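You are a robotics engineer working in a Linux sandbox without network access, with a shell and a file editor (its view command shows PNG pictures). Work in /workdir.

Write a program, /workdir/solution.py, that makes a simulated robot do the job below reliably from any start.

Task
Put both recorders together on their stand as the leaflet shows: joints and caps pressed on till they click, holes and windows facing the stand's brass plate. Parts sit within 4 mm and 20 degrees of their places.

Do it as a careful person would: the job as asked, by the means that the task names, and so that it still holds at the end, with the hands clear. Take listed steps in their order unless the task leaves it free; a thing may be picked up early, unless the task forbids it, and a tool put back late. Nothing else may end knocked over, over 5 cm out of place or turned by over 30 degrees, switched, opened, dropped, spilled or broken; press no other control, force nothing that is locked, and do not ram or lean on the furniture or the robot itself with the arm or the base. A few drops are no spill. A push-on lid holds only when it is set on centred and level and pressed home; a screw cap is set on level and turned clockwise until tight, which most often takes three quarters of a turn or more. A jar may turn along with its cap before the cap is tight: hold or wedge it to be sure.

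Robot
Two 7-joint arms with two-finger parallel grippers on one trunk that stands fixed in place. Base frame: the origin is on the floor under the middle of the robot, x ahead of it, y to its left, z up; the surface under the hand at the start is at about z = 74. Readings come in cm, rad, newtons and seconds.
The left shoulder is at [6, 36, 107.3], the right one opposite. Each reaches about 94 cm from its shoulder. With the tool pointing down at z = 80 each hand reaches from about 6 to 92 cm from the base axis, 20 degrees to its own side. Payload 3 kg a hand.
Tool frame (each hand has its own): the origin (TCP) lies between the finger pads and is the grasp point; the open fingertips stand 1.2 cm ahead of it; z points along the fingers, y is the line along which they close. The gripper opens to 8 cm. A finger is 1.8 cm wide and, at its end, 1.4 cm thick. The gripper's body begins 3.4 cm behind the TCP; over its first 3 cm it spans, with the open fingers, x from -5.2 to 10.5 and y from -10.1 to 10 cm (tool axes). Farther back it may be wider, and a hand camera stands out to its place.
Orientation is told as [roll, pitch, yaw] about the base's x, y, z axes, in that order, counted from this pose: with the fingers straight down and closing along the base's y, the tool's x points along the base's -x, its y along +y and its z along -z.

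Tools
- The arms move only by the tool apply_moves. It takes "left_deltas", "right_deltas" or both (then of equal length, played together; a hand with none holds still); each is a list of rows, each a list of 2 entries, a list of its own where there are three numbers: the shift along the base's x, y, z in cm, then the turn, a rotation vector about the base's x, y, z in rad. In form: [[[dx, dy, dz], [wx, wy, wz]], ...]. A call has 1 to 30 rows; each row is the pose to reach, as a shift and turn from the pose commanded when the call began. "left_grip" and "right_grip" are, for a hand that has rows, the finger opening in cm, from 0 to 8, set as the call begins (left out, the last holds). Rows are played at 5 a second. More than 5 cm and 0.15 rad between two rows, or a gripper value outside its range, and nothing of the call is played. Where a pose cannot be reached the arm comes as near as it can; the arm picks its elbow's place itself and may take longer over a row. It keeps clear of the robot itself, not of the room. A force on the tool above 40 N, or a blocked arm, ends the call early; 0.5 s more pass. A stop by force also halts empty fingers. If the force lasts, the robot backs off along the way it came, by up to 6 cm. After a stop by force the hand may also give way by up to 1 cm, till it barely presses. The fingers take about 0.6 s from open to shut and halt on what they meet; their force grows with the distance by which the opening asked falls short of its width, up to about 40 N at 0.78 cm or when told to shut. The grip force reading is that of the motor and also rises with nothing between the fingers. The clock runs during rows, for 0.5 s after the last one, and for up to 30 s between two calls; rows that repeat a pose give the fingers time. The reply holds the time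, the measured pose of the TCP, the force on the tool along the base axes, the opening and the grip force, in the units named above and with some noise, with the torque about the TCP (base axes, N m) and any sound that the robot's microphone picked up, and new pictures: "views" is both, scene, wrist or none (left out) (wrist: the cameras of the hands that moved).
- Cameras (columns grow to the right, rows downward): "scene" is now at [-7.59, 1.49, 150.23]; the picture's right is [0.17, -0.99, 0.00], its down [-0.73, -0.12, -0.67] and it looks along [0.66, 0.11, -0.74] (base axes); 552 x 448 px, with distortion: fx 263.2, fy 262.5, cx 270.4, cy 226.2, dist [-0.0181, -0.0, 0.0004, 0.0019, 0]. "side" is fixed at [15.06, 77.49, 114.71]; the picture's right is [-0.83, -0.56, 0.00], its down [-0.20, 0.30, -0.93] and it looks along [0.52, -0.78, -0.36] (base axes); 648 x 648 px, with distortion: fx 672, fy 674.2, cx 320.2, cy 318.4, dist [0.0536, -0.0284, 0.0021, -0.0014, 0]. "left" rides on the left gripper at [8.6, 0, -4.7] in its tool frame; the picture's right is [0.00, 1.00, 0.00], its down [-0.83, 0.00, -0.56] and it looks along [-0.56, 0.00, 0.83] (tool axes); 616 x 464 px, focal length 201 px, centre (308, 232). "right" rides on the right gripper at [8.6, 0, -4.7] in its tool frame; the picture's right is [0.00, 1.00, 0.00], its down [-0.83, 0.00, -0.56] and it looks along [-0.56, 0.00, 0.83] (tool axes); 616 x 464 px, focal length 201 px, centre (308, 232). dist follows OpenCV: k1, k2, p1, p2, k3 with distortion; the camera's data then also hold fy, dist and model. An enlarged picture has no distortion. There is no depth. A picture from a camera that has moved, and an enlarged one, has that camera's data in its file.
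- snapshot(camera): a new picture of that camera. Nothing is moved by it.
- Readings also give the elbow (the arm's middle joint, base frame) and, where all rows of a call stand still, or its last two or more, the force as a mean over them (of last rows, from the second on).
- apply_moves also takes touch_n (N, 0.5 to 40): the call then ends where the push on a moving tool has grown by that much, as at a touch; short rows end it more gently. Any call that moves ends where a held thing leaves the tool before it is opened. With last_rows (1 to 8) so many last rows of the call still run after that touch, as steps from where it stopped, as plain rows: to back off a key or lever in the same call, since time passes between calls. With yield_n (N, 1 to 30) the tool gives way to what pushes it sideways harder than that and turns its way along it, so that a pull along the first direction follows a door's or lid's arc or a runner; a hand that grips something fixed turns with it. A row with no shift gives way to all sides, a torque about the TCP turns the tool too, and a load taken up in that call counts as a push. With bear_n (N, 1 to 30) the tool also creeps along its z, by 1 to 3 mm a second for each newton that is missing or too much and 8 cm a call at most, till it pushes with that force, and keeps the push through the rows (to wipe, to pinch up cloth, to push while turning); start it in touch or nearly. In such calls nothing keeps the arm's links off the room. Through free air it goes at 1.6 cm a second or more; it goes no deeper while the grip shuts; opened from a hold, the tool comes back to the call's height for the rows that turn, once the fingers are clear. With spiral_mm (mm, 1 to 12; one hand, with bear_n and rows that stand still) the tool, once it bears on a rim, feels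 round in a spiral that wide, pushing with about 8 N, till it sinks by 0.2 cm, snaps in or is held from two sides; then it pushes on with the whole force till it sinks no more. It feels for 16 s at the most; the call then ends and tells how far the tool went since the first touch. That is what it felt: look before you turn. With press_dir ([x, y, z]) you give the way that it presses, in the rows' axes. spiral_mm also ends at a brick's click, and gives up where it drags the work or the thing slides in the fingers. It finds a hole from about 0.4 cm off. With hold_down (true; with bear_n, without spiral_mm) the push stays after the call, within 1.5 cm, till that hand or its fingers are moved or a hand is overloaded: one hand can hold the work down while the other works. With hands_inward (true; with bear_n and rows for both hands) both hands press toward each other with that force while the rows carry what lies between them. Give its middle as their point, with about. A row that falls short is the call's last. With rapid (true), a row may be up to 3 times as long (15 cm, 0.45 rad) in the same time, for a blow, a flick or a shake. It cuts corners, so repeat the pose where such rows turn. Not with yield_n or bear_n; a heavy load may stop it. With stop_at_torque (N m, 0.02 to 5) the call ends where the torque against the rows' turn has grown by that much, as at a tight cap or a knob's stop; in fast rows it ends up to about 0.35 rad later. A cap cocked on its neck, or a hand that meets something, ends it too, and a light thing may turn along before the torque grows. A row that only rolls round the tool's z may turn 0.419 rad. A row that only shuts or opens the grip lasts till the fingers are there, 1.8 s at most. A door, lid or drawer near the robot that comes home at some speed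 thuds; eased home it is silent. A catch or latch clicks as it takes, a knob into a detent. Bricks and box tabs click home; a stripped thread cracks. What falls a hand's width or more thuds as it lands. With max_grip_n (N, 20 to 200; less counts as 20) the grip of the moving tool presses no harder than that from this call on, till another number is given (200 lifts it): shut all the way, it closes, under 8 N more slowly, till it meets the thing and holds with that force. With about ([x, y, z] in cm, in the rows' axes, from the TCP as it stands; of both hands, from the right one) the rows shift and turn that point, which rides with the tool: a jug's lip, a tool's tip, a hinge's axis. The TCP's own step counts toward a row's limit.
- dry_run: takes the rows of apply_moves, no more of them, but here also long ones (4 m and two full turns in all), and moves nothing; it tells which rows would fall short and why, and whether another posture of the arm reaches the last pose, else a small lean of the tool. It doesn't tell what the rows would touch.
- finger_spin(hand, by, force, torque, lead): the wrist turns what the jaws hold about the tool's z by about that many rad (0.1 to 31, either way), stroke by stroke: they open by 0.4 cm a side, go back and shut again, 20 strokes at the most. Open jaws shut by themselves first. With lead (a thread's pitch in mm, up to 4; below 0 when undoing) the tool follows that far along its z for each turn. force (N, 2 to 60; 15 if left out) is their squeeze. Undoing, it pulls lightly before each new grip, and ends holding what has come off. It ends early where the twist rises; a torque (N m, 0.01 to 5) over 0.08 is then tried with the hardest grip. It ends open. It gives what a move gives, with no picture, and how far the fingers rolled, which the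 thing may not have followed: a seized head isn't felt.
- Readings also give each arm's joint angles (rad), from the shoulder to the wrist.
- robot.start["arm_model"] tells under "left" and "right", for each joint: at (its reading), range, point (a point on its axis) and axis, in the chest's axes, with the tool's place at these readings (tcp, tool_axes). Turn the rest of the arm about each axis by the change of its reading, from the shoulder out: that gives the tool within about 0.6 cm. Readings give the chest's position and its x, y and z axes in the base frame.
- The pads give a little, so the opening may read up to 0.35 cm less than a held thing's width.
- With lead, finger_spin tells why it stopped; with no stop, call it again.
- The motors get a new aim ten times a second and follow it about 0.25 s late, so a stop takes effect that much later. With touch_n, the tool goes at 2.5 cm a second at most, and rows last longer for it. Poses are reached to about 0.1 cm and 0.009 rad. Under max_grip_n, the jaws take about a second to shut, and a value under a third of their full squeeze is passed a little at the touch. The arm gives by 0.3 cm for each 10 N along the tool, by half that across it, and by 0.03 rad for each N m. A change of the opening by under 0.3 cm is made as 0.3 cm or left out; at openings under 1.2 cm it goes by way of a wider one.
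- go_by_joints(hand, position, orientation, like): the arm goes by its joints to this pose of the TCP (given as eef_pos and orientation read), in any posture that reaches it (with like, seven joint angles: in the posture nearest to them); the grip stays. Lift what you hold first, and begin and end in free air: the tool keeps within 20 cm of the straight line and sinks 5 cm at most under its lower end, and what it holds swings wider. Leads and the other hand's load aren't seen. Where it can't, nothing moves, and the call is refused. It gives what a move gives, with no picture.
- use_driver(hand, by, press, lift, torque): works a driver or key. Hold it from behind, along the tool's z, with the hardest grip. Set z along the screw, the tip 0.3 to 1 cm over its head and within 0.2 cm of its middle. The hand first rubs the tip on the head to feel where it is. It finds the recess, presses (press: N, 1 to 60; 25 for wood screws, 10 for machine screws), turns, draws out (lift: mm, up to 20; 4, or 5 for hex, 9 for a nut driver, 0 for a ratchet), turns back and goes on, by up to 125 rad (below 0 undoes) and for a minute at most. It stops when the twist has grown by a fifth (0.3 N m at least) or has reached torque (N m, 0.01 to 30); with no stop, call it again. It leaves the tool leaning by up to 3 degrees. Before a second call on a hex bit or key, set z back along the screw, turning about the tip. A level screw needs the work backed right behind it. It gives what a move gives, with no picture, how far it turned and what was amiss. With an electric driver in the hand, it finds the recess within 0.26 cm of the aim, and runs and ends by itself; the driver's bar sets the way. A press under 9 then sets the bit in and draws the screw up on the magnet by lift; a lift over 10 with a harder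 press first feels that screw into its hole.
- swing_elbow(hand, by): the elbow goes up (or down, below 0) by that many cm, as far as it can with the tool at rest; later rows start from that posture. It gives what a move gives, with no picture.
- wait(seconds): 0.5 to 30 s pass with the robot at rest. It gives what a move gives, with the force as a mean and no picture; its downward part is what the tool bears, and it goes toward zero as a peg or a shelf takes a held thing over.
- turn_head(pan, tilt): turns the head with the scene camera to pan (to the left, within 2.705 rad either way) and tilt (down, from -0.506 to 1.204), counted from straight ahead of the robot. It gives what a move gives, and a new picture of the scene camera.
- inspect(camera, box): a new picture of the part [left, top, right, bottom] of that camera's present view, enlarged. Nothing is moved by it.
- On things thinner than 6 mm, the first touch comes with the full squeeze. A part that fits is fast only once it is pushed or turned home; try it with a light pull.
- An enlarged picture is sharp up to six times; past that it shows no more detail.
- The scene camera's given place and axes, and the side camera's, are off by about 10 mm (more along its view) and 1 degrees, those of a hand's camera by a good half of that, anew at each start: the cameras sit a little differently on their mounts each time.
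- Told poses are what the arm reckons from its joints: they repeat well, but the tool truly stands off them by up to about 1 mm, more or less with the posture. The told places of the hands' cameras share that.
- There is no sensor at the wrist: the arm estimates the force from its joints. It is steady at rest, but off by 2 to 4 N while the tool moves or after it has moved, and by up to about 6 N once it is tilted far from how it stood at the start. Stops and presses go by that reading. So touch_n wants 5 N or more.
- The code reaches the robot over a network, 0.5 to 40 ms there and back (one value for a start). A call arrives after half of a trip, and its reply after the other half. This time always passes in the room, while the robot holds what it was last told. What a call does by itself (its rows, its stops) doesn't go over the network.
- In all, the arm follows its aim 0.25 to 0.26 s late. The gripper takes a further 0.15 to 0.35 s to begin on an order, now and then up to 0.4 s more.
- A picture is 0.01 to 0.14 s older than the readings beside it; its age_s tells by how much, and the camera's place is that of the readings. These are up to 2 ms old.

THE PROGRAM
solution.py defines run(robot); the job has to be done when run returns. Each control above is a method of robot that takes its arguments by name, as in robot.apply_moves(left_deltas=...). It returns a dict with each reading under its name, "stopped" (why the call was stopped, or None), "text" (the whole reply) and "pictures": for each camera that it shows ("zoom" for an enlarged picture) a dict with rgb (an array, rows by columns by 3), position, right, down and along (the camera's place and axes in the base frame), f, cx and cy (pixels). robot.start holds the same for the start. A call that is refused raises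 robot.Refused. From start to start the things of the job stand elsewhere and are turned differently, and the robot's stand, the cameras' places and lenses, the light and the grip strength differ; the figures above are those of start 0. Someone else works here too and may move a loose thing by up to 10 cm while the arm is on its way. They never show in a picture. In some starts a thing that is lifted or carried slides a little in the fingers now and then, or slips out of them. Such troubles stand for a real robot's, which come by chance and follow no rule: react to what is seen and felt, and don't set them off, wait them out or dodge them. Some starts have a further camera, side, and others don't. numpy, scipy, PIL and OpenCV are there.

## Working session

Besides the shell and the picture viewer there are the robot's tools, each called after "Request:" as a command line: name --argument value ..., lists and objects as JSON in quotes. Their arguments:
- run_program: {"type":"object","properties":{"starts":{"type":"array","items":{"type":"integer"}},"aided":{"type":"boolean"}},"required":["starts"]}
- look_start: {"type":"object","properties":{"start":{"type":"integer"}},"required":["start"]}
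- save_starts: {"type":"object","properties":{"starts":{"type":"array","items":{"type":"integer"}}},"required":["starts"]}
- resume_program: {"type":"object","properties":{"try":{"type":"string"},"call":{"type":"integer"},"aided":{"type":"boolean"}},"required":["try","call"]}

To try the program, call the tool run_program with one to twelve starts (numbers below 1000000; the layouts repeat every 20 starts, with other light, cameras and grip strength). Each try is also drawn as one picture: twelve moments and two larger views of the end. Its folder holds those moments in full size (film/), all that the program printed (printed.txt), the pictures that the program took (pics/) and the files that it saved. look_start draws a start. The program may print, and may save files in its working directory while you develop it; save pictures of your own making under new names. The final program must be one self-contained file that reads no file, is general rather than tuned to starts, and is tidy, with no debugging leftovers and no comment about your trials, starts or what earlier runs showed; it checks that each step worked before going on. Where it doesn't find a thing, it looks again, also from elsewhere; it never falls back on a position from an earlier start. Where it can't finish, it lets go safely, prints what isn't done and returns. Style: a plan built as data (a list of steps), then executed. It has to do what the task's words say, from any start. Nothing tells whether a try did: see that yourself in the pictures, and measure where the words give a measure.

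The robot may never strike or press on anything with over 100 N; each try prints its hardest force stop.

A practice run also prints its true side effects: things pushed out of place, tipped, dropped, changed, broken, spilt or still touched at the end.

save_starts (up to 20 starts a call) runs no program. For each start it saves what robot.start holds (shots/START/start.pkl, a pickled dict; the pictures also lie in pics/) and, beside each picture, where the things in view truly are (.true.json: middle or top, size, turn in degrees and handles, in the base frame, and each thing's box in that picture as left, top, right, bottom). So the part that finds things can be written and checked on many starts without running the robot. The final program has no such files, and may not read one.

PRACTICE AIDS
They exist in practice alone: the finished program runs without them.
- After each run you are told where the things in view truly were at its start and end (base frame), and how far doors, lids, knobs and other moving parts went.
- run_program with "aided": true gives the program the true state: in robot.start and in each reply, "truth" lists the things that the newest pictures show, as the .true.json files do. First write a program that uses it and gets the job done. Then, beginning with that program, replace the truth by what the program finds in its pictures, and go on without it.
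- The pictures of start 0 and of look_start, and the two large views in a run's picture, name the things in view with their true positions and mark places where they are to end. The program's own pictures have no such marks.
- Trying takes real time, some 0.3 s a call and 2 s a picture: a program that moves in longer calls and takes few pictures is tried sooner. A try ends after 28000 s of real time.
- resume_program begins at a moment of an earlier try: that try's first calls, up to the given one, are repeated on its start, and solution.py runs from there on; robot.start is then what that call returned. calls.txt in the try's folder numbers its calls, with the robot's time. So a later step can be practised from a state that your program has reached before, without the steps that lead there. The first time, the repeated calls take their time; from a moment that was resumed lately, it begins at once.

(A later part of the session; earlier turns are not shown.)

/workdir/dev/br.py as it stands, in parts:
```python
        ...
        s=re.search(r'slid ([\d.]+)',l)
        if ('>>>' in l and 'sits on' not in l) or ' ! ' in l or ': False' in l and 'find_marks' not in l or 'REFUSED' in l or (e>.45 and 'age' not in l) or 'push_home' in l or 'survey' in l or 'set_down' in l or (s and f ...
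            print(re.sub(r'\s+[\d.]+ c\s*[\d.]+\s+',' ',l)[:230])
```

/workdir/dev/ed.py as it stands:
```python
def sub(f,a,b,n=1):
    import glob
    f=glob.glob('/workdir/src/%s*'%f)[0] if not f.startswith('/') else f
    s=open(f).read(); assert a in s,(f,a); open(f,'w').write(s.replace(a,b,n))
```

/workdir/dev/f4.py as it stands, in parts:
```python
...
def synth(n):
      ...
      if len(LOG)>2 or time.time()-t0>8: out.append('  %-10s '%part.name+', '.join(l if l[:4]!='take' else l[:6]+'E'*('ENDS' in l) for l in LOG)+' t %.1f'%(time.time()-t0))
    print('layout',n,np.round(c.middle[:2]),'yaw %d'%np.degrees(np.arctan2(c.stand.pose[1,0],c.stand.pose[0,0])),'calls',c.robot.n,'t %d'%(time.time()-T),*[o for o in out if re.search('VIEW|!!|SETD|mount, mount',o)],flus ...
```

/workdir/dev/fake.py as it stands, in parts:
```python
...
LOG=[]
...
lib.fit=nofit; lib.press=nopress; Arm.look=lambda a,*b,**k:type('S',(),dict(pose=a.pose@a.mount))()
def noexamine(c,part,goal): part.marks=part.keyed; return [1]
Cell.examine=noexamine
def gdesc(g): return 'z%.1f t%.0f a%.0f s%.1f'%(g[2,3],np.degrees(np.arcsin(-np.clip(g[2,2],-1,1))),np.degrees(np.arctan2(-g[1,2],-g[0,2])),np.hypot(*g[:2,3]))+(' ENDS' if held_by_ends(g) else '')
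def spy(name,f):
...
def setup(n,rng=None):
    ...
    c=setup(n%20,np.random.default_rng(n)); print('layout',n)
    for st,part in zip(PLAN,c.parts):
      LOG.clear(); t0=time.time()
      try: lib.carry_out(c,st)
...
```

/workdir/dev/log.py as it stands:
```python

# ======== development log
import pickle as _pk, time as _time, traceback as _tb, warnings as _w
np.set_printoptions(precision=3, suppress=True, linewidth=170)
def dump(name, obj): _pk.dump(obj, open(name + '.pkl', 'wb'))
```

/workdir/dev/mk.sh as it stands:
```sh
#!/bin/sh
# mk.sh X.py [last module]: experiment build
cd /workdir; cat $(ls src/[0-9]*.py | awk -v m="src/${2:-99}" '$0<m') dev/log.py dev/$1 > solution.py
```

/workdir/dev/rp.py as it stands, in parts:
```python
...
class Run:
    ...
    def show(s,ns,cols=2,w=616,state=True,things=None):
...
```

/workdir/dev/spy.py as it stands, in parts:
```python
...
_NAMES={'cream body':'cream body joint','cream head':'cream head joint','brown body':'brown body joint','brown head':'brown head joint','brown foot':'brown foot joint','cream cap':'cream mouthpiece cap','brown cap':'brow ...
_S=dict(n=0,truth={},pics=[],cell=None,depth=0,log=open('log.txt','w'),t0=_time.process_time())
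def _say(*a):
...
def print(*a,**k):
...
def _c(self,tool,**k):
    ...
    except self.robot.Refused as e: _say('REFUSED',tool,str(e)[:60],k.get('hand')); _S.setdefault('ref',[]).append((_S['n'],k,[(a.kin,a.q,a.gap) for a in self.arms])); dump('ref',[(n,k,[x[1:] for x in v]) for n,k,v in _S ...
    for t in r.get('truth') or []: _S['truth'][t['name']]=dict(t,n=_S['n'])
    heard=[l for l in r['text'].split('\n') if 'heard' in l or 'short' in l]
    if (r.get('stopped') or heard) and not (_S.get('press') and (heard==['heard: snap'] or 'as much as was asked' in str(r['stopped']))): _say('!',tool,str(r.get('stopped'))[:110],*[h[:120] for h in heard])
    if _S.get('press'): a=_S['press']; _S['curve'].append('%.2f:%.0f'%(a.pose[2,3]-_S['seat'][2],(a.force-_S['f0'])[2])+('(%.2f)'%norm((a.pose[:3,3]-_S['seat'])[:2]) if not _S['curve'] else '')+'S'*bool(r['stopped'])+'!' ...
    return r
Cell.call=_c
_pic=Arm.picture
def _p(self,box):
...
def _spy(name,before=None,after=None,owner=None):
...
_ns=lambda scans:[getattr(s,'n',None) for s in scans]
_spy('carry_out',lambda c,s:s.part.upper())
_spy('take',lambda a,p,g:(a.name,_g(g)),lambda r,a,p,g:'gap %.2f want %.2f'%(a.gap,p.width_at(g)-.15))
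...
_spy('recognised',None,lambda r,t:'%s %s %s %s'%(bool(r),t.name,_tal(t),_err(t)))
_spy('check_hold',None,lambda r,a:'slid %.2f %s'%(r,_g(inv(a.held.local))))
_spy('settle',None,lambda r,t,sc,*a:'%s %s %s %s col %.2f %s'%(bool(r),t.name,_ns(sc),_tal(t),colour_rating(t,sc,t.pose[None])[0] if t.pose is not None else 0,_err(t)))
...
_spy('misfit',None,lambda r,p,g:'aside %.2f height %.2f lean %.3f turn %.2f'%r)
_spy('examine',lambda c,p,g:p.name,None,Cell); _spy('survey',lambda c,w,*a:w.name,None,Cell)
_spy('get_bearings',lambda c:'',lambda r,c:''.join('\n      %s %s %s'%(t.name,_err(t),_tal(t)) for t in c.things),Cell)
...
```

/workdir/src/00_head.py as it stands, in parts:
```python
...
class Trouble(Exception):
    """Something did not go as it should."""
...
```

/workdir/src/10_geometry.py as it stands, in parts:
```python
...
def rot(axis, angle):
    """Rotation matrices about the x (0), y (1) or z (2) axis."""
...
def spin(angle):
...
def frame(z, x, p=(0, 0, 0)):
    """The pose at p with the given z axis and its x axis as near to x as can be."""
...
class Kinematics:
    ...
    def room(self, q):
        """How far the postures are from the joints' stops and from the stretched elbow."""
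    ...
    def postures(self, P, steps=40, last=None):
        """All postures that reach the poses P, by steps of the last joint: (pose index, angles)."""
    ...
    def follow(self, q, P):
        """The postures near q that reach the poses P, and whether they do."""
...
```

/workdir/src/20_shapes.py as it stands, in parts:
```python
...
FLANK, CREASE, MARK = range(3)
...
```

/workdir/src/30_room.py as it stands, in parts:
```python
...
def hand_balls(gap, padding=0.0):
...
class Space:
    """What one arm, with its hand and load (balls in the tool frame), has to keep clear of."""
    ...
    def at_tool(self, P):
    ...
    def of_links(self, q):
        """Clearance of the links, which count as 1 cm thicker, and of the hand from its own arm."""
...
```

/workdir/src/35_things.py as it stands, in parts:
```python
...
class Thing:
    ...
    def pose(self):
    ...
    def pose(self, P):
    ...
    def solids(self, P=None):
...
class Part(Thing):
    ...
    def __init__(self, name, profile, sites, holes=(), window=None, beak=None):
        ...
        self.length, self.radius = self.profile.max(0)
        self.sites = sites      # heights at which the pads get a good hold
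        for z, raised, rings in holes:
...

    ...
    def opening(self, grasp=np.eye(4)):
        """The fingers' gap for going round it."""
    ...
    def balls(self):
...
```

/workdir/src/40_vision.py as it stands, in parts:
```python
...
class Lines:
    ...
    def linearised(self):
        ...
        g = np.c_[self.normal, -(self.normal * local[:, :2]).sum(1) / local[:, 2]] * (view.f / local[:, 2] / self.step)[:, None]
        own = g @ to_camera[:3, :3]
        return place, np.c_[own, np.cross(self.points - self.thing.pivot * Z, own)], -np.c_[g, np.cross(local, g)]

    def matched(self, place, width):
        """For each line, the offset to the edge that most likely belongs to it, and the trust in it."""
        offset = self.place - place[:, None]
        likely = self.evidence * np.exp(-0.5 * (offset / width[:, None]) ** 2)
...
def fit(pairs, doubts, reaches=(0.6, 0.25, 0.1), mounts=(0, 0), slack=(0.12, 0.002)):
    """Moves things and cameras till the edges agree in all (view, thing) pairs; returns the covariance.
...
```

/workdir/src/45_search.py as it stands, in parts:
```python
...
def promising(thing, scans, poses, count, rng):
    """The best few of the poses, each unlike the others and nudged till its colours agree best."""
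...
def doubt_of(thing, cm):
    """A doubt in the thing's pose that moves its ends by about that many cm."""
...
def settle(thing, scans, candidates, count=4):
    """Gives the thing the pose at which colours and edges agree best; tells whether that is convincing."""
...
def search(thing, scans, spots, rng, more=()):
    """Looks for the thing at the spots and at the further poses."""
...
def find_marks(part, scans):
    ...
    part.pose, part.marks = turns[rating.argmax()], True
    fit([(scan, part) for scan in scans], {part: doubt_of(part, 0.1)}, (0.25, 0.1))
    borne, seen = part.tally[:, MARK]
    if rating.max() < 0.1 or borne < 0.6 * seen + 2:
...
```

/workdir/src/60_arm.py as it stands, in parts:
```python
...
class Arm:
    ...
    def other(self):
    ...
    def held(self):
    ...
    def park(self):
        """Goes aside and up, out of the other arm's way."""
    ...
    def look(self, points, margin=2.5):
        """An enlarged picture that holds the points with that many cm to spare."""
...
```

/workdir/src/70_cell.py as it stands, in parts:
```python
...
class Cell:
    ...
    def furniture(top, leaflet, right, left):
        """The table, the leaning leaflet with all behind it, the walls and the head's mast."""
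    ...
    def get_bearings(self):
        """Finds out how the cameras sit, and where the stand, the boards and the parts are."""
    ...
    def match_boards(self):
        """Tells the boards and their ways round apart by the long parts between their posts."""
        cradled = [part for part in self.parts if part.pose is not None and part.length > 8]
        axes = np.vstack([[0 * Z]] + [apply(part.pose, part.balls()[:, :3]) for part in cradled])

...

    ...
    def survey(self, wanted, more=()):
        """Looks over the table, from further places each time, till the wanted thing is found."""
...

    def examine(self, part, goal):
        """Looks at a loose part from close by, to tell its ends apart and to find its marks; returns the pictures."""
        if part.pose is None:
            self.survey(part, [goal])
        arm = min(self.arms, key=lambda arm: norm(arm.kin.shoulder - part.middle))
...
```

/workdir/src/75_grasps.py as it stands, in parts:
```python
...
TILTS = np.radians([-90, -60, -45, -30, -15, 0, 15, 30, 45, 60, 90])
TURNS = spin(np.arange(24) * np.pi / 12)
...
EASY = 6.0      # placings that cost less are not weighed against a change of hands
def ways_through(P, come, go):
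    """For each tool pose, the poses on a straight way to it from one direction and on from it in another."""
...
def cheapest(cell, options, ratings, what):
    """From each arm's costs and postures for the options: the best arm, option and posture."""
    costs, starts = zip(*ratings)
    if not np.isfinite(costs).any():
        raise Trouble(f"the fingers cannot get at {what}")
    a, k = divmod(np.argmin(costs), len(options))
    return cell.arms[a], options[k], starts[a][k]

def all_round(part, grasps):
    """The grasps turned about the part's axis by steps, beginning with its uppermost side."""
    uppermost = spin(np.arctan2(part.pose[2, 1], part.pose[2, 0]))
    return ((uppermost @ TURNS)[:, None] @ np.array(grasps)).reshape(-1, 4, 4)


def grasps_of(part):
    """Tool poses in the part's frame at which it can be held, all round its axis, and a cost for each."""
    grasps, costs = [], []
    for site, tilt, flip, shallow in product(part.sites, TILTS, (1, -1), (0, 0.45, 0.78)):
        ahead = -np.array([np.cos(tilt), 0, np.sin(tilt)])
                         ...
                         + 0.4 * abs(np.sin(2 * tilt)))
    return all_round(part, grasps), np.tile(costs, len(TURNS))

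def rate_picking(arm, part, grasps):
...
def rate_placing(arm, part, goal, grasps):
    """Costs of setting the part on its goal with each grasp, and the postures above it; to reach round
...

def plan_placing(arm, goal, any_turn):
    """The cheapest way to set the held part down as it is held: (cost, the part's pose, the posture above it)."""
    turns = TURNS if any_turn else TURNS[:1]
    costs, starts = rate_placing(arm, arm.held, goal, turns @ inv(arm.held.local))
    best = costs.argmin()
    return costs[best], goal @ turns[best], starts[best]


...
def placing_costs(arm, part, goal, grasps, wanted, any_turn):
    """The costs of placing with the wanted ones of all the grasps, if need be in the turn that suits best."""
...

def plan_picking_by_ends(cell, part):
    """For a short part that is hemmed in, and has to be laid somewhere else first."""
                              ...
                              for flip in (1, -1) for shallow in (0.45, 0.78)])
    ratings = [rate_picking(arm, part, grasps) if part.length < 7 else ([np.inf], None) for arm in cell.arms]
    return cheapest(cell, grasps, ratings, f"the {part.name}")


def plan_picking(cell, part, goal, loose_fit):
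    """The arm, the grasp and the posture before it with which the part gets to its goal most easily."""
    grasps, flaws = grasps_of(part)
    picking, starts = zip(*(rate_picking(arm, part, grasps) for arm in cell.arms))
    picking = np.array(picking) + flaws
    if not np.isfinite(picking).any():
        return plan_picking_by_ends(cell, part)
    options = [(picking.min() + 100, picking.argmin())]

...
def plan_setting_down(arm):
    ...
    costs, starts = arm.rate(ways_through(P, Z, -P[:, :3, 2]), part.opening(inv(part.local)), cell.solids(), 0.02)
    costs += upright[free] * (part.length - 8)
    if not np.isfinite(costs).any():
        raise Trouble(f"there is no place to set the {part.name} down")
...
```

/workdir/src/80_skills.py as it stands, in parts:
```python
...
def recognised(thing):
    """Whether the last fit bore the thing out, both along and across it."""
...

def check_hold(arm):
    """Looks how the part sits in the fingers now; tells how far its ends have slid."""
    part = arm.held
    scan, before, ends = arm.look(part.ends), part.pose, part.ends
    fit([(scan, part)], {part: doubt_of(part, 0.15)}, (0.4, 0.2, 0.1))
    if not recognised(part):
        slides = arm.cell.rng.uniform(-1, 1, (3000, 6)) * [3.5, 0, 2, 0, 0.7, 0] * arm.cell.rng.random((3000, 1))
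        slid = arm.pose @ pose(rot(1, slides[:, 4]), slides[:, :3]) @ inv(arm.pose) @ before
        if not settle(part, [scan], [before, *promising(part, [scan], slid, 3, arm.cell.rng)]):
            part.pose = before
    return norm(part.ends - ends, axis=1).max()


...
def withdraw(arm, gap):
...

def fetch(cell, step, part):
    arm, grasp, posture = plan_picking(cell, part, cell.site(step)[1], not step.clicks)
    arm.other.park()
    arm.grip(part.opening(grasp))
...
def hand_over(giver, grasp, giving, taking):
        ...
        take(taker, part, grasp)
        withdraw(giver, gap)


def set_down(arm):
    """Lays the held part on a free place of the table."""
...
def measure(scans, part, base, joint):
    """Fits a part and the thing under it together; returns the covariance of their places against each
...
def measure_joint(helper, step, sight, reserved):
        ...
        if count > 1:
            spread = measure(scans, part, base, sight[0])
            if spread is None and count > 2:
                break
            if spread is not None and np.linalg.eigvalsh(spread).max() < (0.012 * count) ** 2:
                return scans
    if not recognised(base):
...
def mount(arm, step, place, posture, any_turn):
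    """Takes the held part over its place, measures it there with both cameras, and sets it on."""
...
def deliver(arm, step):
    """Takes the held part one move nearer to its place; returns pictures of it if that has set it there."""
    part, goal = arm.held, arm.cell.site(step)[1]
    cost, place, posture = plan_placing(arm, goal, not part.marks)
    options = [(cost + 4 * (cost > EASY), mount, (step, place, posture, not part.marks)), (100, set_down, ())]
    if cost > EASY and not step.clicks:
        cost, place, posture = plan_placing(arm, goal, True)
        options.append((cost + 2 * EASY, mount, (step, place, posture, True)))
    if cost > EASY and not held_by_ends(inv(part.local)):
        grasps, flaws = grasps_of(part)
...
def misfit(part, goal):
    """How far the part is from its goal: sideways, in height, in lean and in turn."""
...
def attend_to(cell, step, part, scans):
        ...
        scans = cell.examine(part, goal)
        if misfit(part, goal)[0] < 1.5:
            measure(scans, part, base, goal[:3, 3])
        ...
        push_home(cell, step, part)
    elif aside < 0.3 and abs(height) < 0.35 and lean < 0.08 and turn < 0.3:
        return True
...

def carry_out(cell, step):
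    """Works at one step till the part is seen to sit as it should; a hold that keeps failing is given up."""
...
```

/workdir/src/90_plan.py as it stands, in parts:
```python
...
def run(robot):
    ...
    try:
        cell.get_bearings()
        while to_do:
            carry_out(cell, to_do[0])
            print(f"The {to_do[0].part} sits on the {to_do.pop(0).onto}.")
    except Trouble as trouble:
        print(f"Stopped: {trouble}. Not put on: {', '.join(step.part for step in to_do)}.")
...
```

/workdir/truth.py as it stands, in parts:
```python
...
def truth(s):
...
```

View /tmp/a.png

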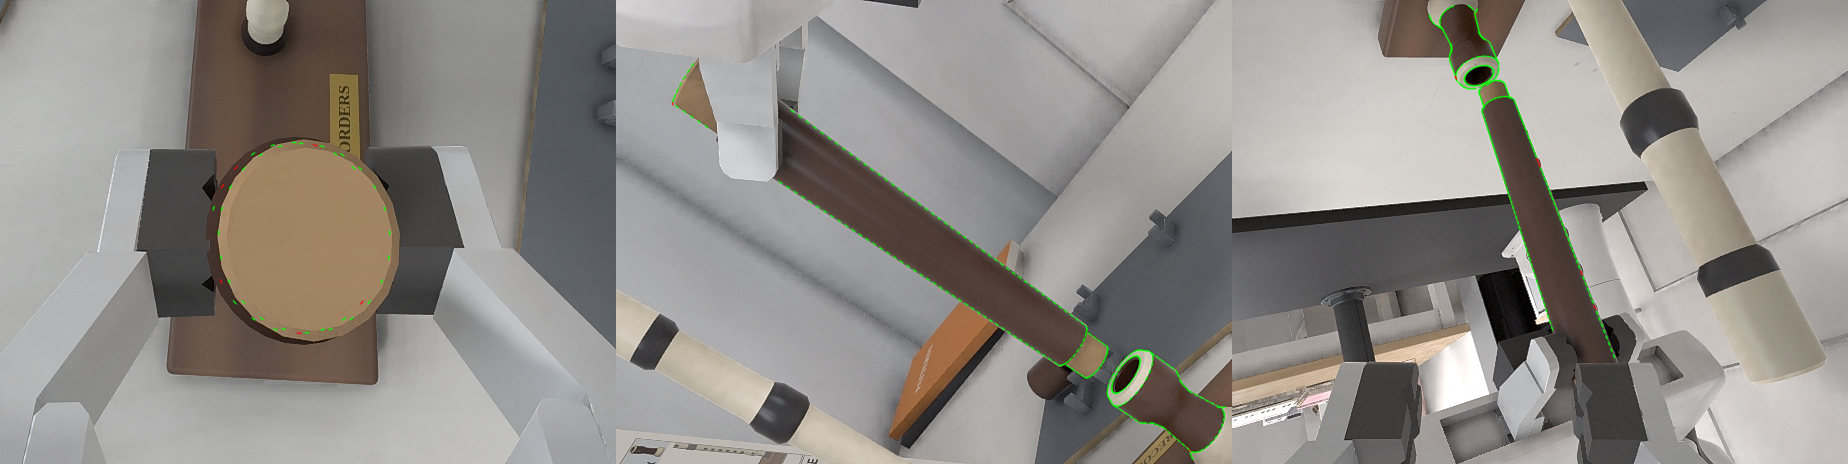

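```bash
cd /workdir/dev; f(){ awk -v a=$2 -v b=$3 '$1+0>=a && $1+0<=b' ../runs/$1/log.txt | sed -E 's/^ *([0-9]+) +[0-9.]+ c *[0-9.]+ +/\1 /' | cut -c1-200; }; f 021_start110 120 145; python - <<'E'
from rp import *
R=Run('021_start110'); ns=[n for n in R.pics if 125<n<146]; print(ns); R.show(ns[1:5])
E
```

```text
123 settle: True cream cap [120, 123] 38/38 70/70 0/0 col 1.03 err [-0.01 -0.13 -0.03] tilt 108/107
123 misfit: aside 22.91 height -23.20 lean 1.877 turn 0.00
123 misfit: aside 22.91 height -23.20 lean 1.877 turn 0.00
123 >>> cream cap: the fingers cannot get at the cream cap ['attend_to', 'fetch', 'plan_picking', 'plan_picking_by_ends', 'cheapest']
123 examine cream cap
131 settle: True cream cap [127, 131] 38/38 71/71 0/0 col 1.00 err [-0.03 -0.09 -0.05] tilt 108/107
131 misfit: aside 22.86 height -23.21 lean 1.880 turn 0.00
131 misfit: aside 22.86 height -23.21 lean 1.880 turn 0.00
131 >>> cream cap: the fingers cannot get at the cream cap ['attend_to', 'fetch', 'plan_picking', 'plan_picking_by_ends', 'cheapest']
131 examine cream cap
142 settle: True cream cap [136, 142] 38/38 71/71 0/0 col 1.01 err [ 0.   -0.05 -0.04] tilt 108/107
142 misfit: aside 22.87 height -23.20 lean 1.880 turn 0.00
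142 misfit: aside 22.87 height -23.20 lean 1.880 turn 0.00
142 >>> cream cap: the fingers cannot get at the cream cap ['attend_to', 'fetch', 'plan_picking', 'plan_picking_by_ends', 'cheapest']
142 examine cream cap
[127, 131, 136, 142, 145]
```

View /tmp/a.png

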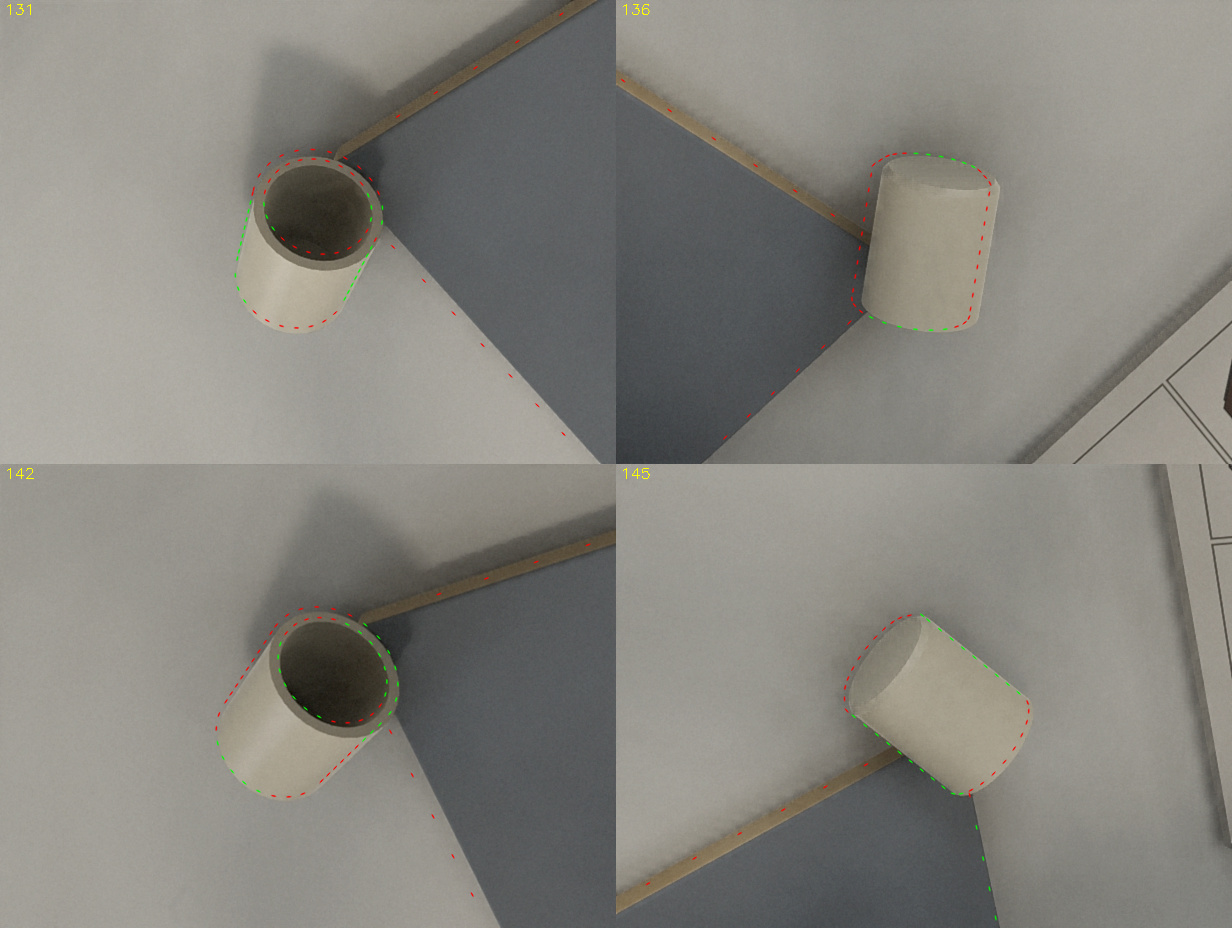

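```bash
cd /workdir/dev; cat > g6.py <<'E'
from f4 import *
from rp import Run
R=Run('021_start110'); c=setup(10); 
for t in c.things: t.pose=R.pics[145]['things'][t.name][0]
x,y,_=c.middle=np.mean([b.middle for b in c.boards],0); c.room=c.furniture(74,x+16.3,y-63,y+75); print(c.middle)
p=c.parts[2]; rng=np.random.default_rng(0); N=20000
site,tilt,az,flip,sh=rng.uniform(.2,2.5,N),rng.uniform(-1.57,1.57,N),rng.uniform(-3.14,3.14,N),rng.choice([1,-1],N),rng.uniform(0,.9,N)
ahead=-np.c_[np.cos(tilt),0*tilt,np.sin(tilt)]
g=spin(az)@frame(ahead,flip[:,None]*np.cross(Y,ahead),site[:,None]*Z)@pose(p=-sh[:,None]*Z)
P=p.pose@g; arm=c.arms[1]
sp=Space(arm.kin,hand_balls(p.opening(),.4),c.solids(p),None)
keep=sp.at_tool(P)>.08; g,P,site,tilt,sh=g[keep],P[keep],site[keep],tilt[keep],sh[keep]
r=sp.at_tool(ways_through(P,-P[:,:3,2],Z)).min(1); cost=rate_picking(arm,p,g)[0]
print(keep.sum(),(r>.08).sum(),np.isfinite(cost).sum())
for i in np.argsort(cost)[:12]: print('%.1f room %.2f site %.1f tilt %.0f sh %.2f'%(cost[i],r[i],site[i],np.degrees(tilt[i]),sh[i]),P[i,:3,2],P[i,:3,0])
g,f=grasps_of(p); P=p.pose@g; r=sp.at_tool(ways_through(P,-P[:,:3,2],Z)).min(1)
for i in np.flatnonzero(r>.08): 
    q=arm.kin.postures(P[i])[1]; print(gdesc(g[i]),'%.2f'%r[i],P[i,:3,2],len(q),arm.kin.room(q).max(initial=0).round(2))
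E
python g6.py
```

```text
[74.987 -4.792 74.   ]
14 13 1
4.8 room 0.12 site 0.4 tilt -27 sh 0.88 [ 0.087  0.235 -0.968] [-0.568  0.81   0.146]
inf room 0.33 site 2.1 tilt 10 sh 0.87 [ 0.205 -0.42  -0.884] [ 0.439 -0.768  0.467]
inf room 0.16 site 1.0 tilt 13 sh 0.74 [ 0.244 -0.452 -0.858] [ 0.424 -0.746  0.513]
inf room 0.18 site 1.0 tilt 25 sh 0.84 [ 0.314 -0.609 -0.729] [ 0.369 -0.629  0.684]
inf room 0.19 site 2.0 tilt 27 sh 0.78 [ 0.293 -0.636 -0.714] [ 0.377 -0.609  0.698]
inf room 0.08 site 0.2 tilt -0 sh 0.67 [ 0.265 -0.19  -0.945] [ 0.47  -0.831  0.298]
inf room 0.12 site 0.7 tilt 24 sh 0.78 [ 0.293 -0.605 -0.741] [ 0.381 -0.637  0.67 ]
inf room -0.36 site 0.5 tilt 41 sh 0.74 [ 0.433 -0.741 -0.514] [ 0.243 -0.453  0.858]
inf room 0.08 site 0.5 tilt 22 sh 0.84 [ 0.384 -0.52  -0.763] [ 0.349 -0.684  0.641]
inf room 0.13 site 1.2 tilt -5 sh 0.82 [ 0.175 -0.153 -0.973] [-0.485  0.846 -0.22 ]
inf room 0.13 site 2.3 tilt 22 sh 0.84 [ 0.238 -0.601 -0.763] [ 0.408 -0.65   0.641]
inf room 0.26 site 0.5 tilt -2 sh 0.75 [ 0.19  -0.197 -0.962] [ 0.476 -0.838  0.266]
z0.5 t15 a4 s0.8 0.24 [ 0.266 -0.471 -0.841] 7 0.41
z0.7 t30 a4 s0.7 0.26 [ 0.364 -0.645 -0.672] 7 0.39
z2.3 t-0 a4 s0.8 0.20 [ 0.15  -0.265 -0.952] 8 0.38
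z2.3 t-0 a4 s0.8 0.20 [ 0.15  -0.265 -0.952] 6 0.38
z2.5 t15 a4 s0.8 0.20 [ 0.266 -0.471 -0.841] 9 0.44
z2.7 t30 a4 s0.7 0.20 [ 0.364 -0.645 -0.672] 6 0.38
```

```bash
cd /workdir/dev; cat >> g6.py <<'E'
print()
sp=Space(arm.kin,hand_balls(p.opening(),.4),c.solids(p),arm.other.balls(arm.other.rest,hand_balls(8)))
for i in np.flatnonzero(r>.08): 
    q=arm.kin.postures(P[i],14)[1]; W=ways_through(P[i:i+1],-P[i:i+1,:3,2],Z)[0]
    print(gdesc(g[i]),len(q))
    for k in (6,-1,0):
        th,ok=arm.kin.follow(q,W[k]); print('   ',k,ok*1,sp.of_links(th).round(1),arm.kin.room(th).round(2),th[:,3].round(2))
E
python g6.py | tail -26; grep -h leaflet -A12 ../shots/10/pics/*.true.json | tr -d ' \n' | cut -c1-400
```

```text
z2.7 t30 a4 s0.7 0.20 [ 0.364 -0.645 -0.672] 6 0.38

z0.5 t15 a4 s0.8 4
    6 [1 1 1 1] [-4.9 -4.1 -4.9 -4.1] [0.29 0.37 0.29 0.03] [0.87 0.82 0.87 0.82]
    -1 [1 1 1 1] [-4.7 -4.3 -4.7 -4.2] [0.43 0.5  0.42 0.13] [1.   0.95 1.   0.94]
    0 [1 1 1 1] [-5.8 -7.1 -5.8 -7.1] [0.44 0.56 0.44 0.12] [1.06 1.01 1.06 1.  ]
z0.7 t30 a4 s0.7 2
    6 [1 1] [-7.2 -7.2] [0.35 0.23] [0.87 0.87]
    -1 [1 1] [-7.6 -7.6] [0.52 0.24] [1.02 1.02]
    0 [1 1] [-6.2 -6.2] [0.51 0.24] [1.05 1.05]
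z2.3 t-0 a4 s0.8 4
    6 [1 1 1 1] [-5.  -2.6 -5.  -2.6] [0.38 0.22 0.21 0.1 ] [0.83 0.75 0.83 0.75]
    -1 [1 1 1 1] [-4.5 -2.4 -4.5 -2.4] [0.5  0.34 0.24 0.21] [0.95 0.87 0.95 0.87]
    0 [1 1 1 1] [-4.3 -4.1 -4.3 -4.1] [0.55 0.32 0.24 0.21] [1.   0.93 1.   0.92]
z2.3 t-0 a4 s0.8 1
    6 [1] [-4.2] [0.38] [0.83]
    -1 [1] [-3.9] [0.5] [0.95]
    0 [1] [-5.2] [0.55] [1.]
z2.5 t15 a4 s0.8 3
    6 [1 1 1] [-4.9 -5.9 -4.9] [0.27 0.42 0.27] [0.9  0.87 0.9 ]
    -1 [1 1 1] [-4.7 -6.3 -4.7] [0.42 0.54 0.42] [1.03 0.99 1.03]
    0 [1 1 1] [-5.5 -6.1 -5.5] [0.42 0.59 0.42] [1.07 1.04 1.07]
z2.7 t30 a4 s0.7 2
    6 [1 1] [-6.2 -6.2] [0.33 0.29] [0.89 0.89]
    -1 [1 1] [-6.6 -6.6] [0.5  0.31] [1.05 1.05]
    0 [1 1] [-5.7 -5.7] [0.48 0.3 ] [1.06 1.06]
```

```bash
cd /workdir/dev; cat > e1.py <<'E'
from ed import sub
sub('40','''        own = g @ to_camera[:3, :3]
        return place, np.c_[own, np.cross(self.points - self.thing.pivot * Z, own)], -np.c_[g, np.cross(local, g)]
''','''        own = g @ to_camera[:3, :3]
        turn = np.cross(self.points - self.thing.pivot * Z, own)
        if isinstance(self.thing, Part):
            turn[self.kind != MARK, 2] = 0
        return place, np.c_[own, turn], -np.c_[g, np.cross(local, g)]
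''')
sub('80','''def check_hold(arm):
    """Looks how the part sits in the fingers now; tells how far its ends have slid."""
    part = arm.held
    scan, before, ends = arm.look(part.ends), part.pose, part.ends
    fit([(scan, part)], {part: doubt_of(part, 0.15)}, (0.4, 0.2, 0.1))
    if not recognised(part):
        slides = arm.cell.rng.uniform(-1, 1, (3000, 6)) * [3.5, 0, 2, 0, 0.7, 0] * arm.cell.rng.random((3000, 1))
        slid = arm.pose @ pose(rot(1, slides[:, 4]), slides[:, :3]) @ inv(arm.pose) @ before
        if not settle(part, [scan], [before, *promising(part, [scan], slid, 3, arm.cell.rng)]):
            part.pose = before
    return norm(part.ends - ends, axis=1).max()
''','''def check_hold(arm, more=()):
    """Looks how the part sits in the fingers now, also in further pictures; tells how far its ends have slid."""
    part, rng = arm.held, arm.cell.rng
    scans, before, ends = [arm.look(part.ends), *more], part.pose, part.ends
    fit([(scan, part) for scan in scans], {part: doubt_of(part, 0.15)}, (0.4, 0.2, 0.1))
    if not recognised(part):
        slides = rng.uniform(-1, 1, (4000, 6)) * [3.5, 0, 2, 0.1, 1.5, 0.1] * rng.random((4000, 2)).repeat(3, 1) ** 2
        slid = arm.pose @ pose(Rotation.from_rotvec(slides[:, 3:]).as_matrix(), slides[:, :3]) @ inv(arm.pose) @ before
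        if not settle(part, scans, [before, *promising(part, scans, slid, 3, rng)]):
            part.pose = before
    return norm(part.ends - ends, axis=1).max()
''')
sub('80','''def fetch(cell, step, part):
    arm, grasp, posture = plan_picking(cell, part, cell.site(step)[1], not step.clicks)
    arm.other.park()''','''def fetch(part, arm, grasp, posture):
    arm.other.park()''')
sub('80','''        fetch(cell, step, part)
''','''        fetch(part, *plan_picking(cell, part, cell.site(step)[1], not step.clicks))
''')
sub('80','''        withdraw(giver, gap)
''','''        withdraw(giver, gap)
        check_hold(taker, [giver.look(part.ends)])
''')
sub('80','''            spread = measure(scans, part, base, sight[0])
            if spread is None and count > 2:
''','''            spread = measure(scans, part, base, sight[0])
            if spread is None and check_hold(helper.other, scans[1:]):
                spread = measure(scans, part, base, sight[0])
            if spread is None and count > 2:
''')
sub('80','''    elif aside < 0.3 and abs(height) < 0.35 and lean < 0.08 and turn < 0.3:''','''    elif abs(height) < 0.4 and lean < 0.08 and turn < 0.3:''')
sub('80','''        if misfit(part, goal)[0] < 1.5:''','''        if norm(part.pose[:3, 3] - goal[:3, 3]) < 3:''')
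sub('80','''def carry_out(''','''def lay_ready(cell, part, earlier):
    """Lays a part on a free place if the earlier steps would shut it in where it is."""
    for _ in range(5):
        try:
            if not part.bearer:
                cell.examine(part)
                if not shut_in(cell, part, earlier):
                    return
                fetch(part, *plan_picking(cell, part))
            set_down(part.bearer)
        except Trouble as trouble:
            print(f"{part.name}: {trouble}")
    if part.bearer:
        raise Trouble(f"the {part.name} could not be laid ready")


def carry_out(''')
sub('90','''        cell.get_bearings()
''','''        cell.get_bearings()
        for k, step in enumerate(PLAN):
            if not cell.part(step.part).cradled:
                lay_ready(cell, cell.part(step.part), PLAN[:k])
''')
sub('35','''        self.sites = sites ''','''        self.cradled = self.length > 8      # the long parts lie between posts on the boards
        self.sites = sites ''')
sub('70','part.pose is not None and part.length > 8]','part.pose is not None and part.cradled]')
sub('70','def examine(self, part, goal):','def examine(self, part, *goal):')
sub('70','self.survey(part, [goal])','self.survey(part, goal)')
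sub('70','''                fit([(scan, part) for scan in scans], {part: doubt_of(part, 0.1)}, (0.25, 0.1))
                if not part.keyed''','''                board = min(self.boards, key=lambda board: norm(board.middle - part.middle))
                fit(list(product(scans, (part, board))), {part: doubt_of(part, 0.1), board: doubt_of(board, 0.12)},
                    (0.4, 0.25, 0.1))
                if not part.keyed''')
sub('75','''def all_round(part, grasps):
    """The grasps turned about the part's axis by steps, beginning with its uppermost side."""
    uppermost = spin(np.arctan2(part.pose[2, 1], part.pose[2, 0]))
''','''def all_round(part, grasps, offset=0.0):
    """The grasps turned about the part's axis by steps, beginning at that offset from its uppermost side."""
    uppermost = spin(np.arctan2(part.pose[2, 1], part.pose[2, 0]) + offset)
''')
sub('75','''def grasps_of(part):''','''def grasps_of(part, offsets=(0.0, 0.0)):''')
sub('75','product(part.sites, TILTS, (1, -1)','product(part.sites, TILTS + offsets[0], (1, -1)')
sub('75','return all_round(part, grasps), np.tile','return all_round(part, grasps, offsets[1]), np.tile')
sub('75','''def plan_picking(cell, part, goal, loose_fit):
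    """The arm, the grasp and the posture before it with which the part gets to its goal most easily."""
    grasps, flaws = grasps_of(part)
    picking, starts = zip(*(rate_picking(arm, part, grasps) for arm in cell.arms))
    picking = np.array(picking) + flaws
    if not np.isfinite(picking).any():
        return plan_picking_by_ends(cell, part)
    options''','''def shut_in(cell, part, earlier):
    """Whether the earlier steps will leave the hands only a few ways to the part, and fewer than now."""
    def ways():
        return sum(np.isfinite(rate_picking(arm, part, grasps_of(part)[0])[0]).sum() for arm in cell.arms)

    now, poses = ways(), [each.pose for each in cell.parts]
    for step in earlier:
        cell.part(step.part).pose = cell.site(step)[1]
    later = ways()
    for each, P in zip(cell.parts, poses):
        each.pose = P
    return later < min(now, 5)


def plan_picking(cell, part, goal=None, loose_fit=False):
    """The arm, the grasp and the posture before it with which the part gets to its goal most easily."""
    for offsets in [(0, 0), *cell.rng.uniform(-0.13, 0.13, (6, 2))]:
        grasps, flaws = grasps_of(part, offsets)
        picking, starts = zip(*(rate_picking(arm, part, grasps) for arm in cell.arms))
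        picking = np.array(picking) + flaws
        if np.isfinite(picking).any():
            break
    else:
        return plan_picking_by_ends(cell, part)
    if goal is None:
        return cheapest(cell, grasps, zip(picking, starts), f"the {part.name}")
    options''')
sub('75','''    ratings = [rate_picking(arm, part, grasps) if part.length < 7 else ([np.inf], None) for arm in cell.arms]
    return cheapest(cell, grasps, ratings, f"the {part.name}")
''','''    return cheapest(cell, grasps, [rate_picking(arm, part, grasps) for arm in cell.arms if not part.cradled],
                    f"the {part.name}")
''')
sub('75','''    costs, starts = zip(*ratings)
    if not np.isfinite(costs).any():
        raise Trouble(f"the fingers cannot get at {what}")
''','''    if not any(np.isfinite(costs).any() for costs, _ in ratings):
        raise Trouble(f"the fingers cannot get at {what}")
    costs, starts = zip(*ratings)
''')
sub('75','zip(picking, starts), f"the','list(zip(picking, starts)), f"the')
sub('75','''    costs += upright[free] * (part.length - 8)
''','''    costs += upright[free] * (part.length - 8) + 0.3 * np.maximum(0, 24 - norm(spots[free] - cell.stand.middle, axis=1))
''')
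sub('/workdir/dev/fake.py','def noexamine(c,part,goal)','def noexamine(c,part,*goal)')
sub('/workdir/dev/f4.py','''    for st,part in zip(PLAN,c.parts):
''','''    for k,part in enumerate(c.parts):
      LOG.clear()
      if not part.cradled: lib.lay_ready(c,part,PLAN[:k])
      if LOG: out.append(' READY SETD %s %s'%(part.name,LOG))
    for st,part in zip(PLAN,c.parts):
''')
sub('/workdir/dev/spy.py',"lambda c,p,g:p.name","lambda c,p,*g:p.name")
sub('/workdir/dev/spy.py',"lambda r,a:'slid","lambda r,a,*m:'slid")
sub('/workdir/dev/spy.py',"""    for t in r.get('truth') or []: _S['truth'][t['name']]=dict(t,n=_S['n'])
""","""    for t in r.get('truth') or []:
        o=_S['truth'].get(t['name']); th=[x for x in self.things if _NAMES[x.name]==t['name']]; held=bool(th) and th[0].bearer in self.arms
        if o and th and not held and not o.get('held') and norm(np.subtract(o['centre'],t['centre']))>.4: _say('! MOVED',t['name'],o['centre'],'at',o['n'],'->',t['centre'],t['tilt'])
        _S['truth'][t['name']]=dict(t,n=_S['n'],held=held)
    for a in self.arms:
        if a.held and _NAMES[a.held.name] in _S['truth']: _S['truth'][_NAMES[a.held.name]]['held']=True
""")
sub('/workdir/dev/spy.py',"_spy('carry_out'","_spy('shut_in',None,lambda r,c,p,e:'%s %s'%(r,p.name))\n_spy('carry_out'")
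sub('/workdir/dev/br.py',"': False' in l and 'find_marks' not in l","': False' in l and 'find_marks' not in l and 'shut_in' not in l or 'shut_in: True' in l")
sub('/workdir/dev/br.py',"(e>.45 and 'age' not in l)","(e>.45 and 'age' not in l and 'settle: True' not in l and l[4:12].strip() and l[:4].strip())")
sub('/workdir/dev/br.py',">.2) or",">.4) or")
E
python e1.py; export OMP_NUM_THREADS=1 OPENBLAS_NUM_THREADS=1; (python f4.py 10 4 6 8 12 14 30 50 > /tmp/a.txt 2>&1 & python f4.py 3 1 11 17 43 63 70 > /tmp/b.txt 2>&1; wait); cat /tmp/a.txt /tmp/b.txt | uniq
```

```text
layout 10 [75. -5.] yaw -128 calls 195 t 18  READY SETD cream cap ['take r z-0.0 t-45 a-0 s0.3', 'SETDOWN']
layout 4 [69.  1.] yaw 122 calls 282 t 32
layout 6 [ 59. -10.] yaw -23 calls 184 t 15
layout 8 [69.  5.] yaw -81 calls 175 t 18
layout 12 [ 75. -10.] yaw 19 calls 186 t 21
layout 14 [63.  8.] yaw -157 calls 174 t 17
layout 30 [67. -8.] yaw 109 calls 274 t 27
layout 50 [74.  1.] yaw -97 calls 227 t 19  READY SETD cream cap ['take r z-0.3 t-45 a15 s0.6', 'SETDOWN']   brown foot take l, SETDOWN, take l, mount*, take l, mount t 4.0
layout 3 [60.  5.] yaw 0 calls 200 t 21  READY SETD brown foot ['take l z4.7 t-15 a-34 s0.4', 'SETDOWN']
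layout 1 [74.  4.] yaw 33 calls 238 t 27
layout 11 [69. -5.] yaw -40 calls 199 t 17
layout 17 [66.  2.] yaw -20 calls 215 t 20
layout 43 [ 60. -10.] yaw -23 calls 193 t 19
layout 63 [77. -6.] yaw -157 calls 609 t 48  READY SETD brown foot ['take l z4.8 t-0 a120 s0.8', 'SETDOWN']   !! the brown foot could not be put on the thick peg
layout 70 [72. -4.] yaw -100 calls 209 t 18  READY SETD cream cap ['take r z-0.0 t-45 a-0 s0.3', 'SETDOWN']
```

```bash
cd /workdir/dev; cat > f6.py <<'E'
from f4 import *
c=synth(int(sys.argv[1]))
for k,part in enumerate(c.parts):
    if not part.cradled: lib.lay_ready(c,part,PLAN[:k])
print(c.stand.middle,c.stand.pose[:3,1])
for st,part in zip(PLAN,c.parts):
    LOG.clear(); print(part.name,part.middle,part.pose[:3,2])
    try: lib.carry_out(c,st)
    except Trouble as e: print(LOG[:14]); break
p=part; goal=c.site(st)[1]; g,f=grasps_of(p)
for a in c.arms:
    cost=rate_placing(a,p,goal,g)[0]; print(a.name,np.isfinite(cost).sum(),[(gdesc(g[i]),round(cost[i]+f[i],1)) for i in np.argsort(cost+f)[:6]])
E
python f6.py 63
```

```text
[76.711 -2.516 76.6  ] [ 0.385 -0.923  0.   ]
cream body [ 78.411 -39.016  76.4  ] [0.978 0.208 0.   ]
cream head [ 80.111 -27.416  76.4  ] [0.978 0.208 0.   ]
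cream cap [ 87.311 -31.716  75.7  ] [-0.358 -0.934  0.   ]
brown foot [58.83  17.292 75.6  ] [0.484 0.875 0.   ]
['take l z4.9 t15 a120 s0.4', 'mount*', 'take l z4.8 t15 a120 s0.0', 'mount*', 'take l z4.8 t15 a120 s0.0', 'mount*', 'take l z4.8 t15 a120 s0.0', 'mount*', 'take l z4.8 t15 a120 s0.0', 'mount*', 'take l z4.8 t15 a120 s0.0', 'mount*', 'take l z4.8 t15 a120 s0.0', 'mount*']
left 38 [('z4.8 t15 a-0 s0.0', np.float64(2.1)), ('z4.8 t30 a-0 s0.0', np.float64(2.3)), ('z4.8 t45 a-15 s0.0', np.float64(2.5)), ('z4.8 t30 a-15 s0.0', np.float64(2.5)), ('z4.8 t45 a-15 s0.0', np.float64(3.1)), ('z4.9 t15 a-0 s0.4', np.float64(3.1))]
right 0 [('z2.1 t-60 a-0 s0.2', np.float64(inf)), ('z1.8 t-60 a-0 s0.4', np.float64(inf)), ('z2.1 t-60 a-0 s0.2', np.float64(inf)), ('z1.8 t-60 a-0 s0.4', np.float64(inf)), ('z2.5 t-45 a-0 s0.0', np.float64(inf)), ('z2.2 t-45 a-0 s0.3', np.float64(inf))]
```

```bash
cd /workdir/dev; cat > e1.py <<'E'
from ed import sub
sub('75','''def plan_placing(arm, goal, any_turn):
    """The cheapest way to set the held part down as it is held: (cost, the part's pose, the posture above it)."""
    turns = TURNS if any_turn else TURNS[:1]
    costs, starts = rate_placing(arm, arm.held, goal, turns @ inv(arm.held.local))
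    best = costs.argmin()
    return costs[best], goal @ turns[best], starts[best]
''','''def plan_placing(arm, goal, extras=(0,)):
    """The cheapest way to set the held part on as it is held, in one of the turns for which there are extra costs:
    (cost, the part's pose, the posture above it)."""
    costs, starts = rate_placing(arm, arm.held, goal, TURNS[:len(extras)] @ inv(arm.held.local))
    best = np.argmin(costs := costs + extras)
    return costs[best], goal @ TURNS[best], starts[best]
''')
sub('75','''def plan_picking_by_ends(''','''def turning_costs(cell, part, goal):
    """For each turn in which the part may stand on its place, what it costs to take it there and turn it right."""
    grasps, flaws = grasps_of(part)
    tables = np.reshape([placing_costs(arm, part, goal, grasps, flaws < 2.5, False) for arm in cell.arms], (2, len(TURNS), -1))
    return np.array([(np.roll(tables, -k, 1) + tables).min() for k in range(len(TURNS))])


def plan_picking_by_ends(''')
sub('80','''    part, goal = arm.held, arm.cell.site(step)[1]
    cost, place, posture = plan_placing(arm, goal, not part.marks)
''','''    cell, part, goal = arm.cell, arm.held, arm.cell.site(step)[1]
    cost, place, posture = plan_placing(arm, goal, [0] if part.marks else cell.rng.random(len(TURNS)) * (1 + 3 * part.keyed))
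''')
sub('80','''    if cost > EASY and not step.clicks:
        cost, place, posture = plan_placing(arm, goal, True)
        options.append((cost + 2 * EASY, mount, (step, place, posture, True)))
''','''    if cost > EASY and part.marks and not step.clicks:
        detour, place, posture = plan_placing(arm, goal, turning_costs(cell, part, goal) / 2)
        options.append((detour + 1.5 * EASY, mount, (step, place, posture, True)))
        cost = min(cost, detour)
''')
sub('/workdir/dev/f4.py',"re.search('VIEW|!!|SETD|mount, mount',o)","re.search('VIEW|!!|SETD|mount, mount|mount.*mount.*mount',o)")
E
python e1.py; export OMP_NUM_THREADS=1 OPENBLAS_NUM_THREADS=1; (python f4.py 63 4 $(seq 52 2 84) > /tmp/a.txt 2>&1 & python f4.py 1 15 $(seq 53 2 85) > /tmp/b.txt 2>&1; wait); cat /tmp/a.txt /tmp/b.txt | uniq | cut -c1-330
```

```text
layout 63 [77. -6.] yaw -157 calls 236 t 27  READY SETD brown foot ['take l z4.8 t-0 a120 s0.8', 'SETDOWN']   brown foot take l, SETDOWN, take l, mount t 3.3
layout 4 [69.  1.] yaw 122 calls 284 t 36
layout 52 [69.  0.] yaw 21 calls 204 t 25
layout 54 [68. -8.] yaw 74 calls 259 t 31  READY SETD brown foot ['take r z4.8 t-0 a-89 s0.4', 'SETDOWN']
layout 56 [59. 10.] yaw -65 calls 176 t 18
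layout 58 [75. -5.] yaw -71 calls 179 t 17
layout 60 [59. -9.] yaw -17 calls 165 t 19
layout 62 [72.  6.] yaw 99 calls 239 t 29
layout 64 [68. -9.] yaw -110 calls 180 t 20
layout 66 [71. -9.] yaw -132 calls 179 t 16   cream head take r, mount, VIEW el [31. 18.] sep 4 d [29. 28.] hid [0, 0] t 2.1
layout 68 [74.  3.] yaw 170 calls 203 t 24
layout 70 [72. -4.] yaw -100 calls 207 t 19  READY SETD cream cap ['take r z-0.0 t-45 a-0 s0.3', 'SETDOWN']
layout 72 [59. -5.] yaw 64 calls 184 t 20
layout 74 [68.  4.] yaw 111 calls 256 t 31
layout 76 [77.  4.] yaw -66 calls 179 t 16
layout 78 [75.  0.] yaw -179 calls 212 t 24
layout 80 [59. -9.] yaw -176 calls 208 t 26
layout 82 [74. -6.] yaw 17 calls 213 t 23
layout 84 [75.  5.] yaw 116 calls 278 t 35
layout 1 [74.  4.] yaw 33 calls 239 t 30
layout 15 [70. -7.] yaw 92 calls 240 t 30
layout 53 [72. -3.] yaw 128 calls 234 t 30
layout 55 [75. -6.] yaw -175 calls 207 t 25
layout 57 [67.  7.] yaw 116 calls 265 t 30
layout 59 [74. -8.] yaw -62 calls 175 t 18
layout 61 [73.  3.] yaw -42 calls 193 t 22  READY SETD cream cap ['take r z1.6 t30 a-0 s0.4', 'SETDOWN']
layout 63 [77. -6.] yaw -157 calls 236 t 28  READY SETD brown foot ['take l z4.8 t-0 a120 s0.8', 'SETDOWN']   brown foot take l, SETDOWN, take l, mount t 3.5
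layout 65 [68. -3.] yaw 77 calls 243 t 35
layout 67 [61.  0.] yaw 125 calls 216 t 27
layout 69 [68.  7.] yaw -84 calls 188 t 19  READY SETD brown cap ['take r z1.6 t-15 a-0 s0.4', 'SETDOWN']
layout 71 [68.  5.] yaw -145 calls 212 t 21   brown foot take l, SETDOWN, take l, mount*, take l, mount t 6.1
layout 73 [64. -5.] yaw 149 calls 191 t 25
layout 75 [62.  3.] yaw 6 calls 187 t 23
layout 77 [69. -5.] yaw 114 calls 270 t 29
layout 79 [60.  8.] yaw 160 calls 163 t 18
cream cap: the fingers cannot get at the cream cap
layout 81 [63.  8.] yaw -82 calls 157 t 79   !! the cream cap could not be put on the cream head
layout 83 [60.  3.] yaw 123 calls 230 t 27  READY SETD brown foot ['take l z4.8 t-0 a-127 s0.4', 'SETDOWN']
layout 85 [67. -1.] yaw 177 calls 205 t 27
```

```bash
cd /workdir; sh dev/mk.sh spy.py
```

```text
(no output)
```

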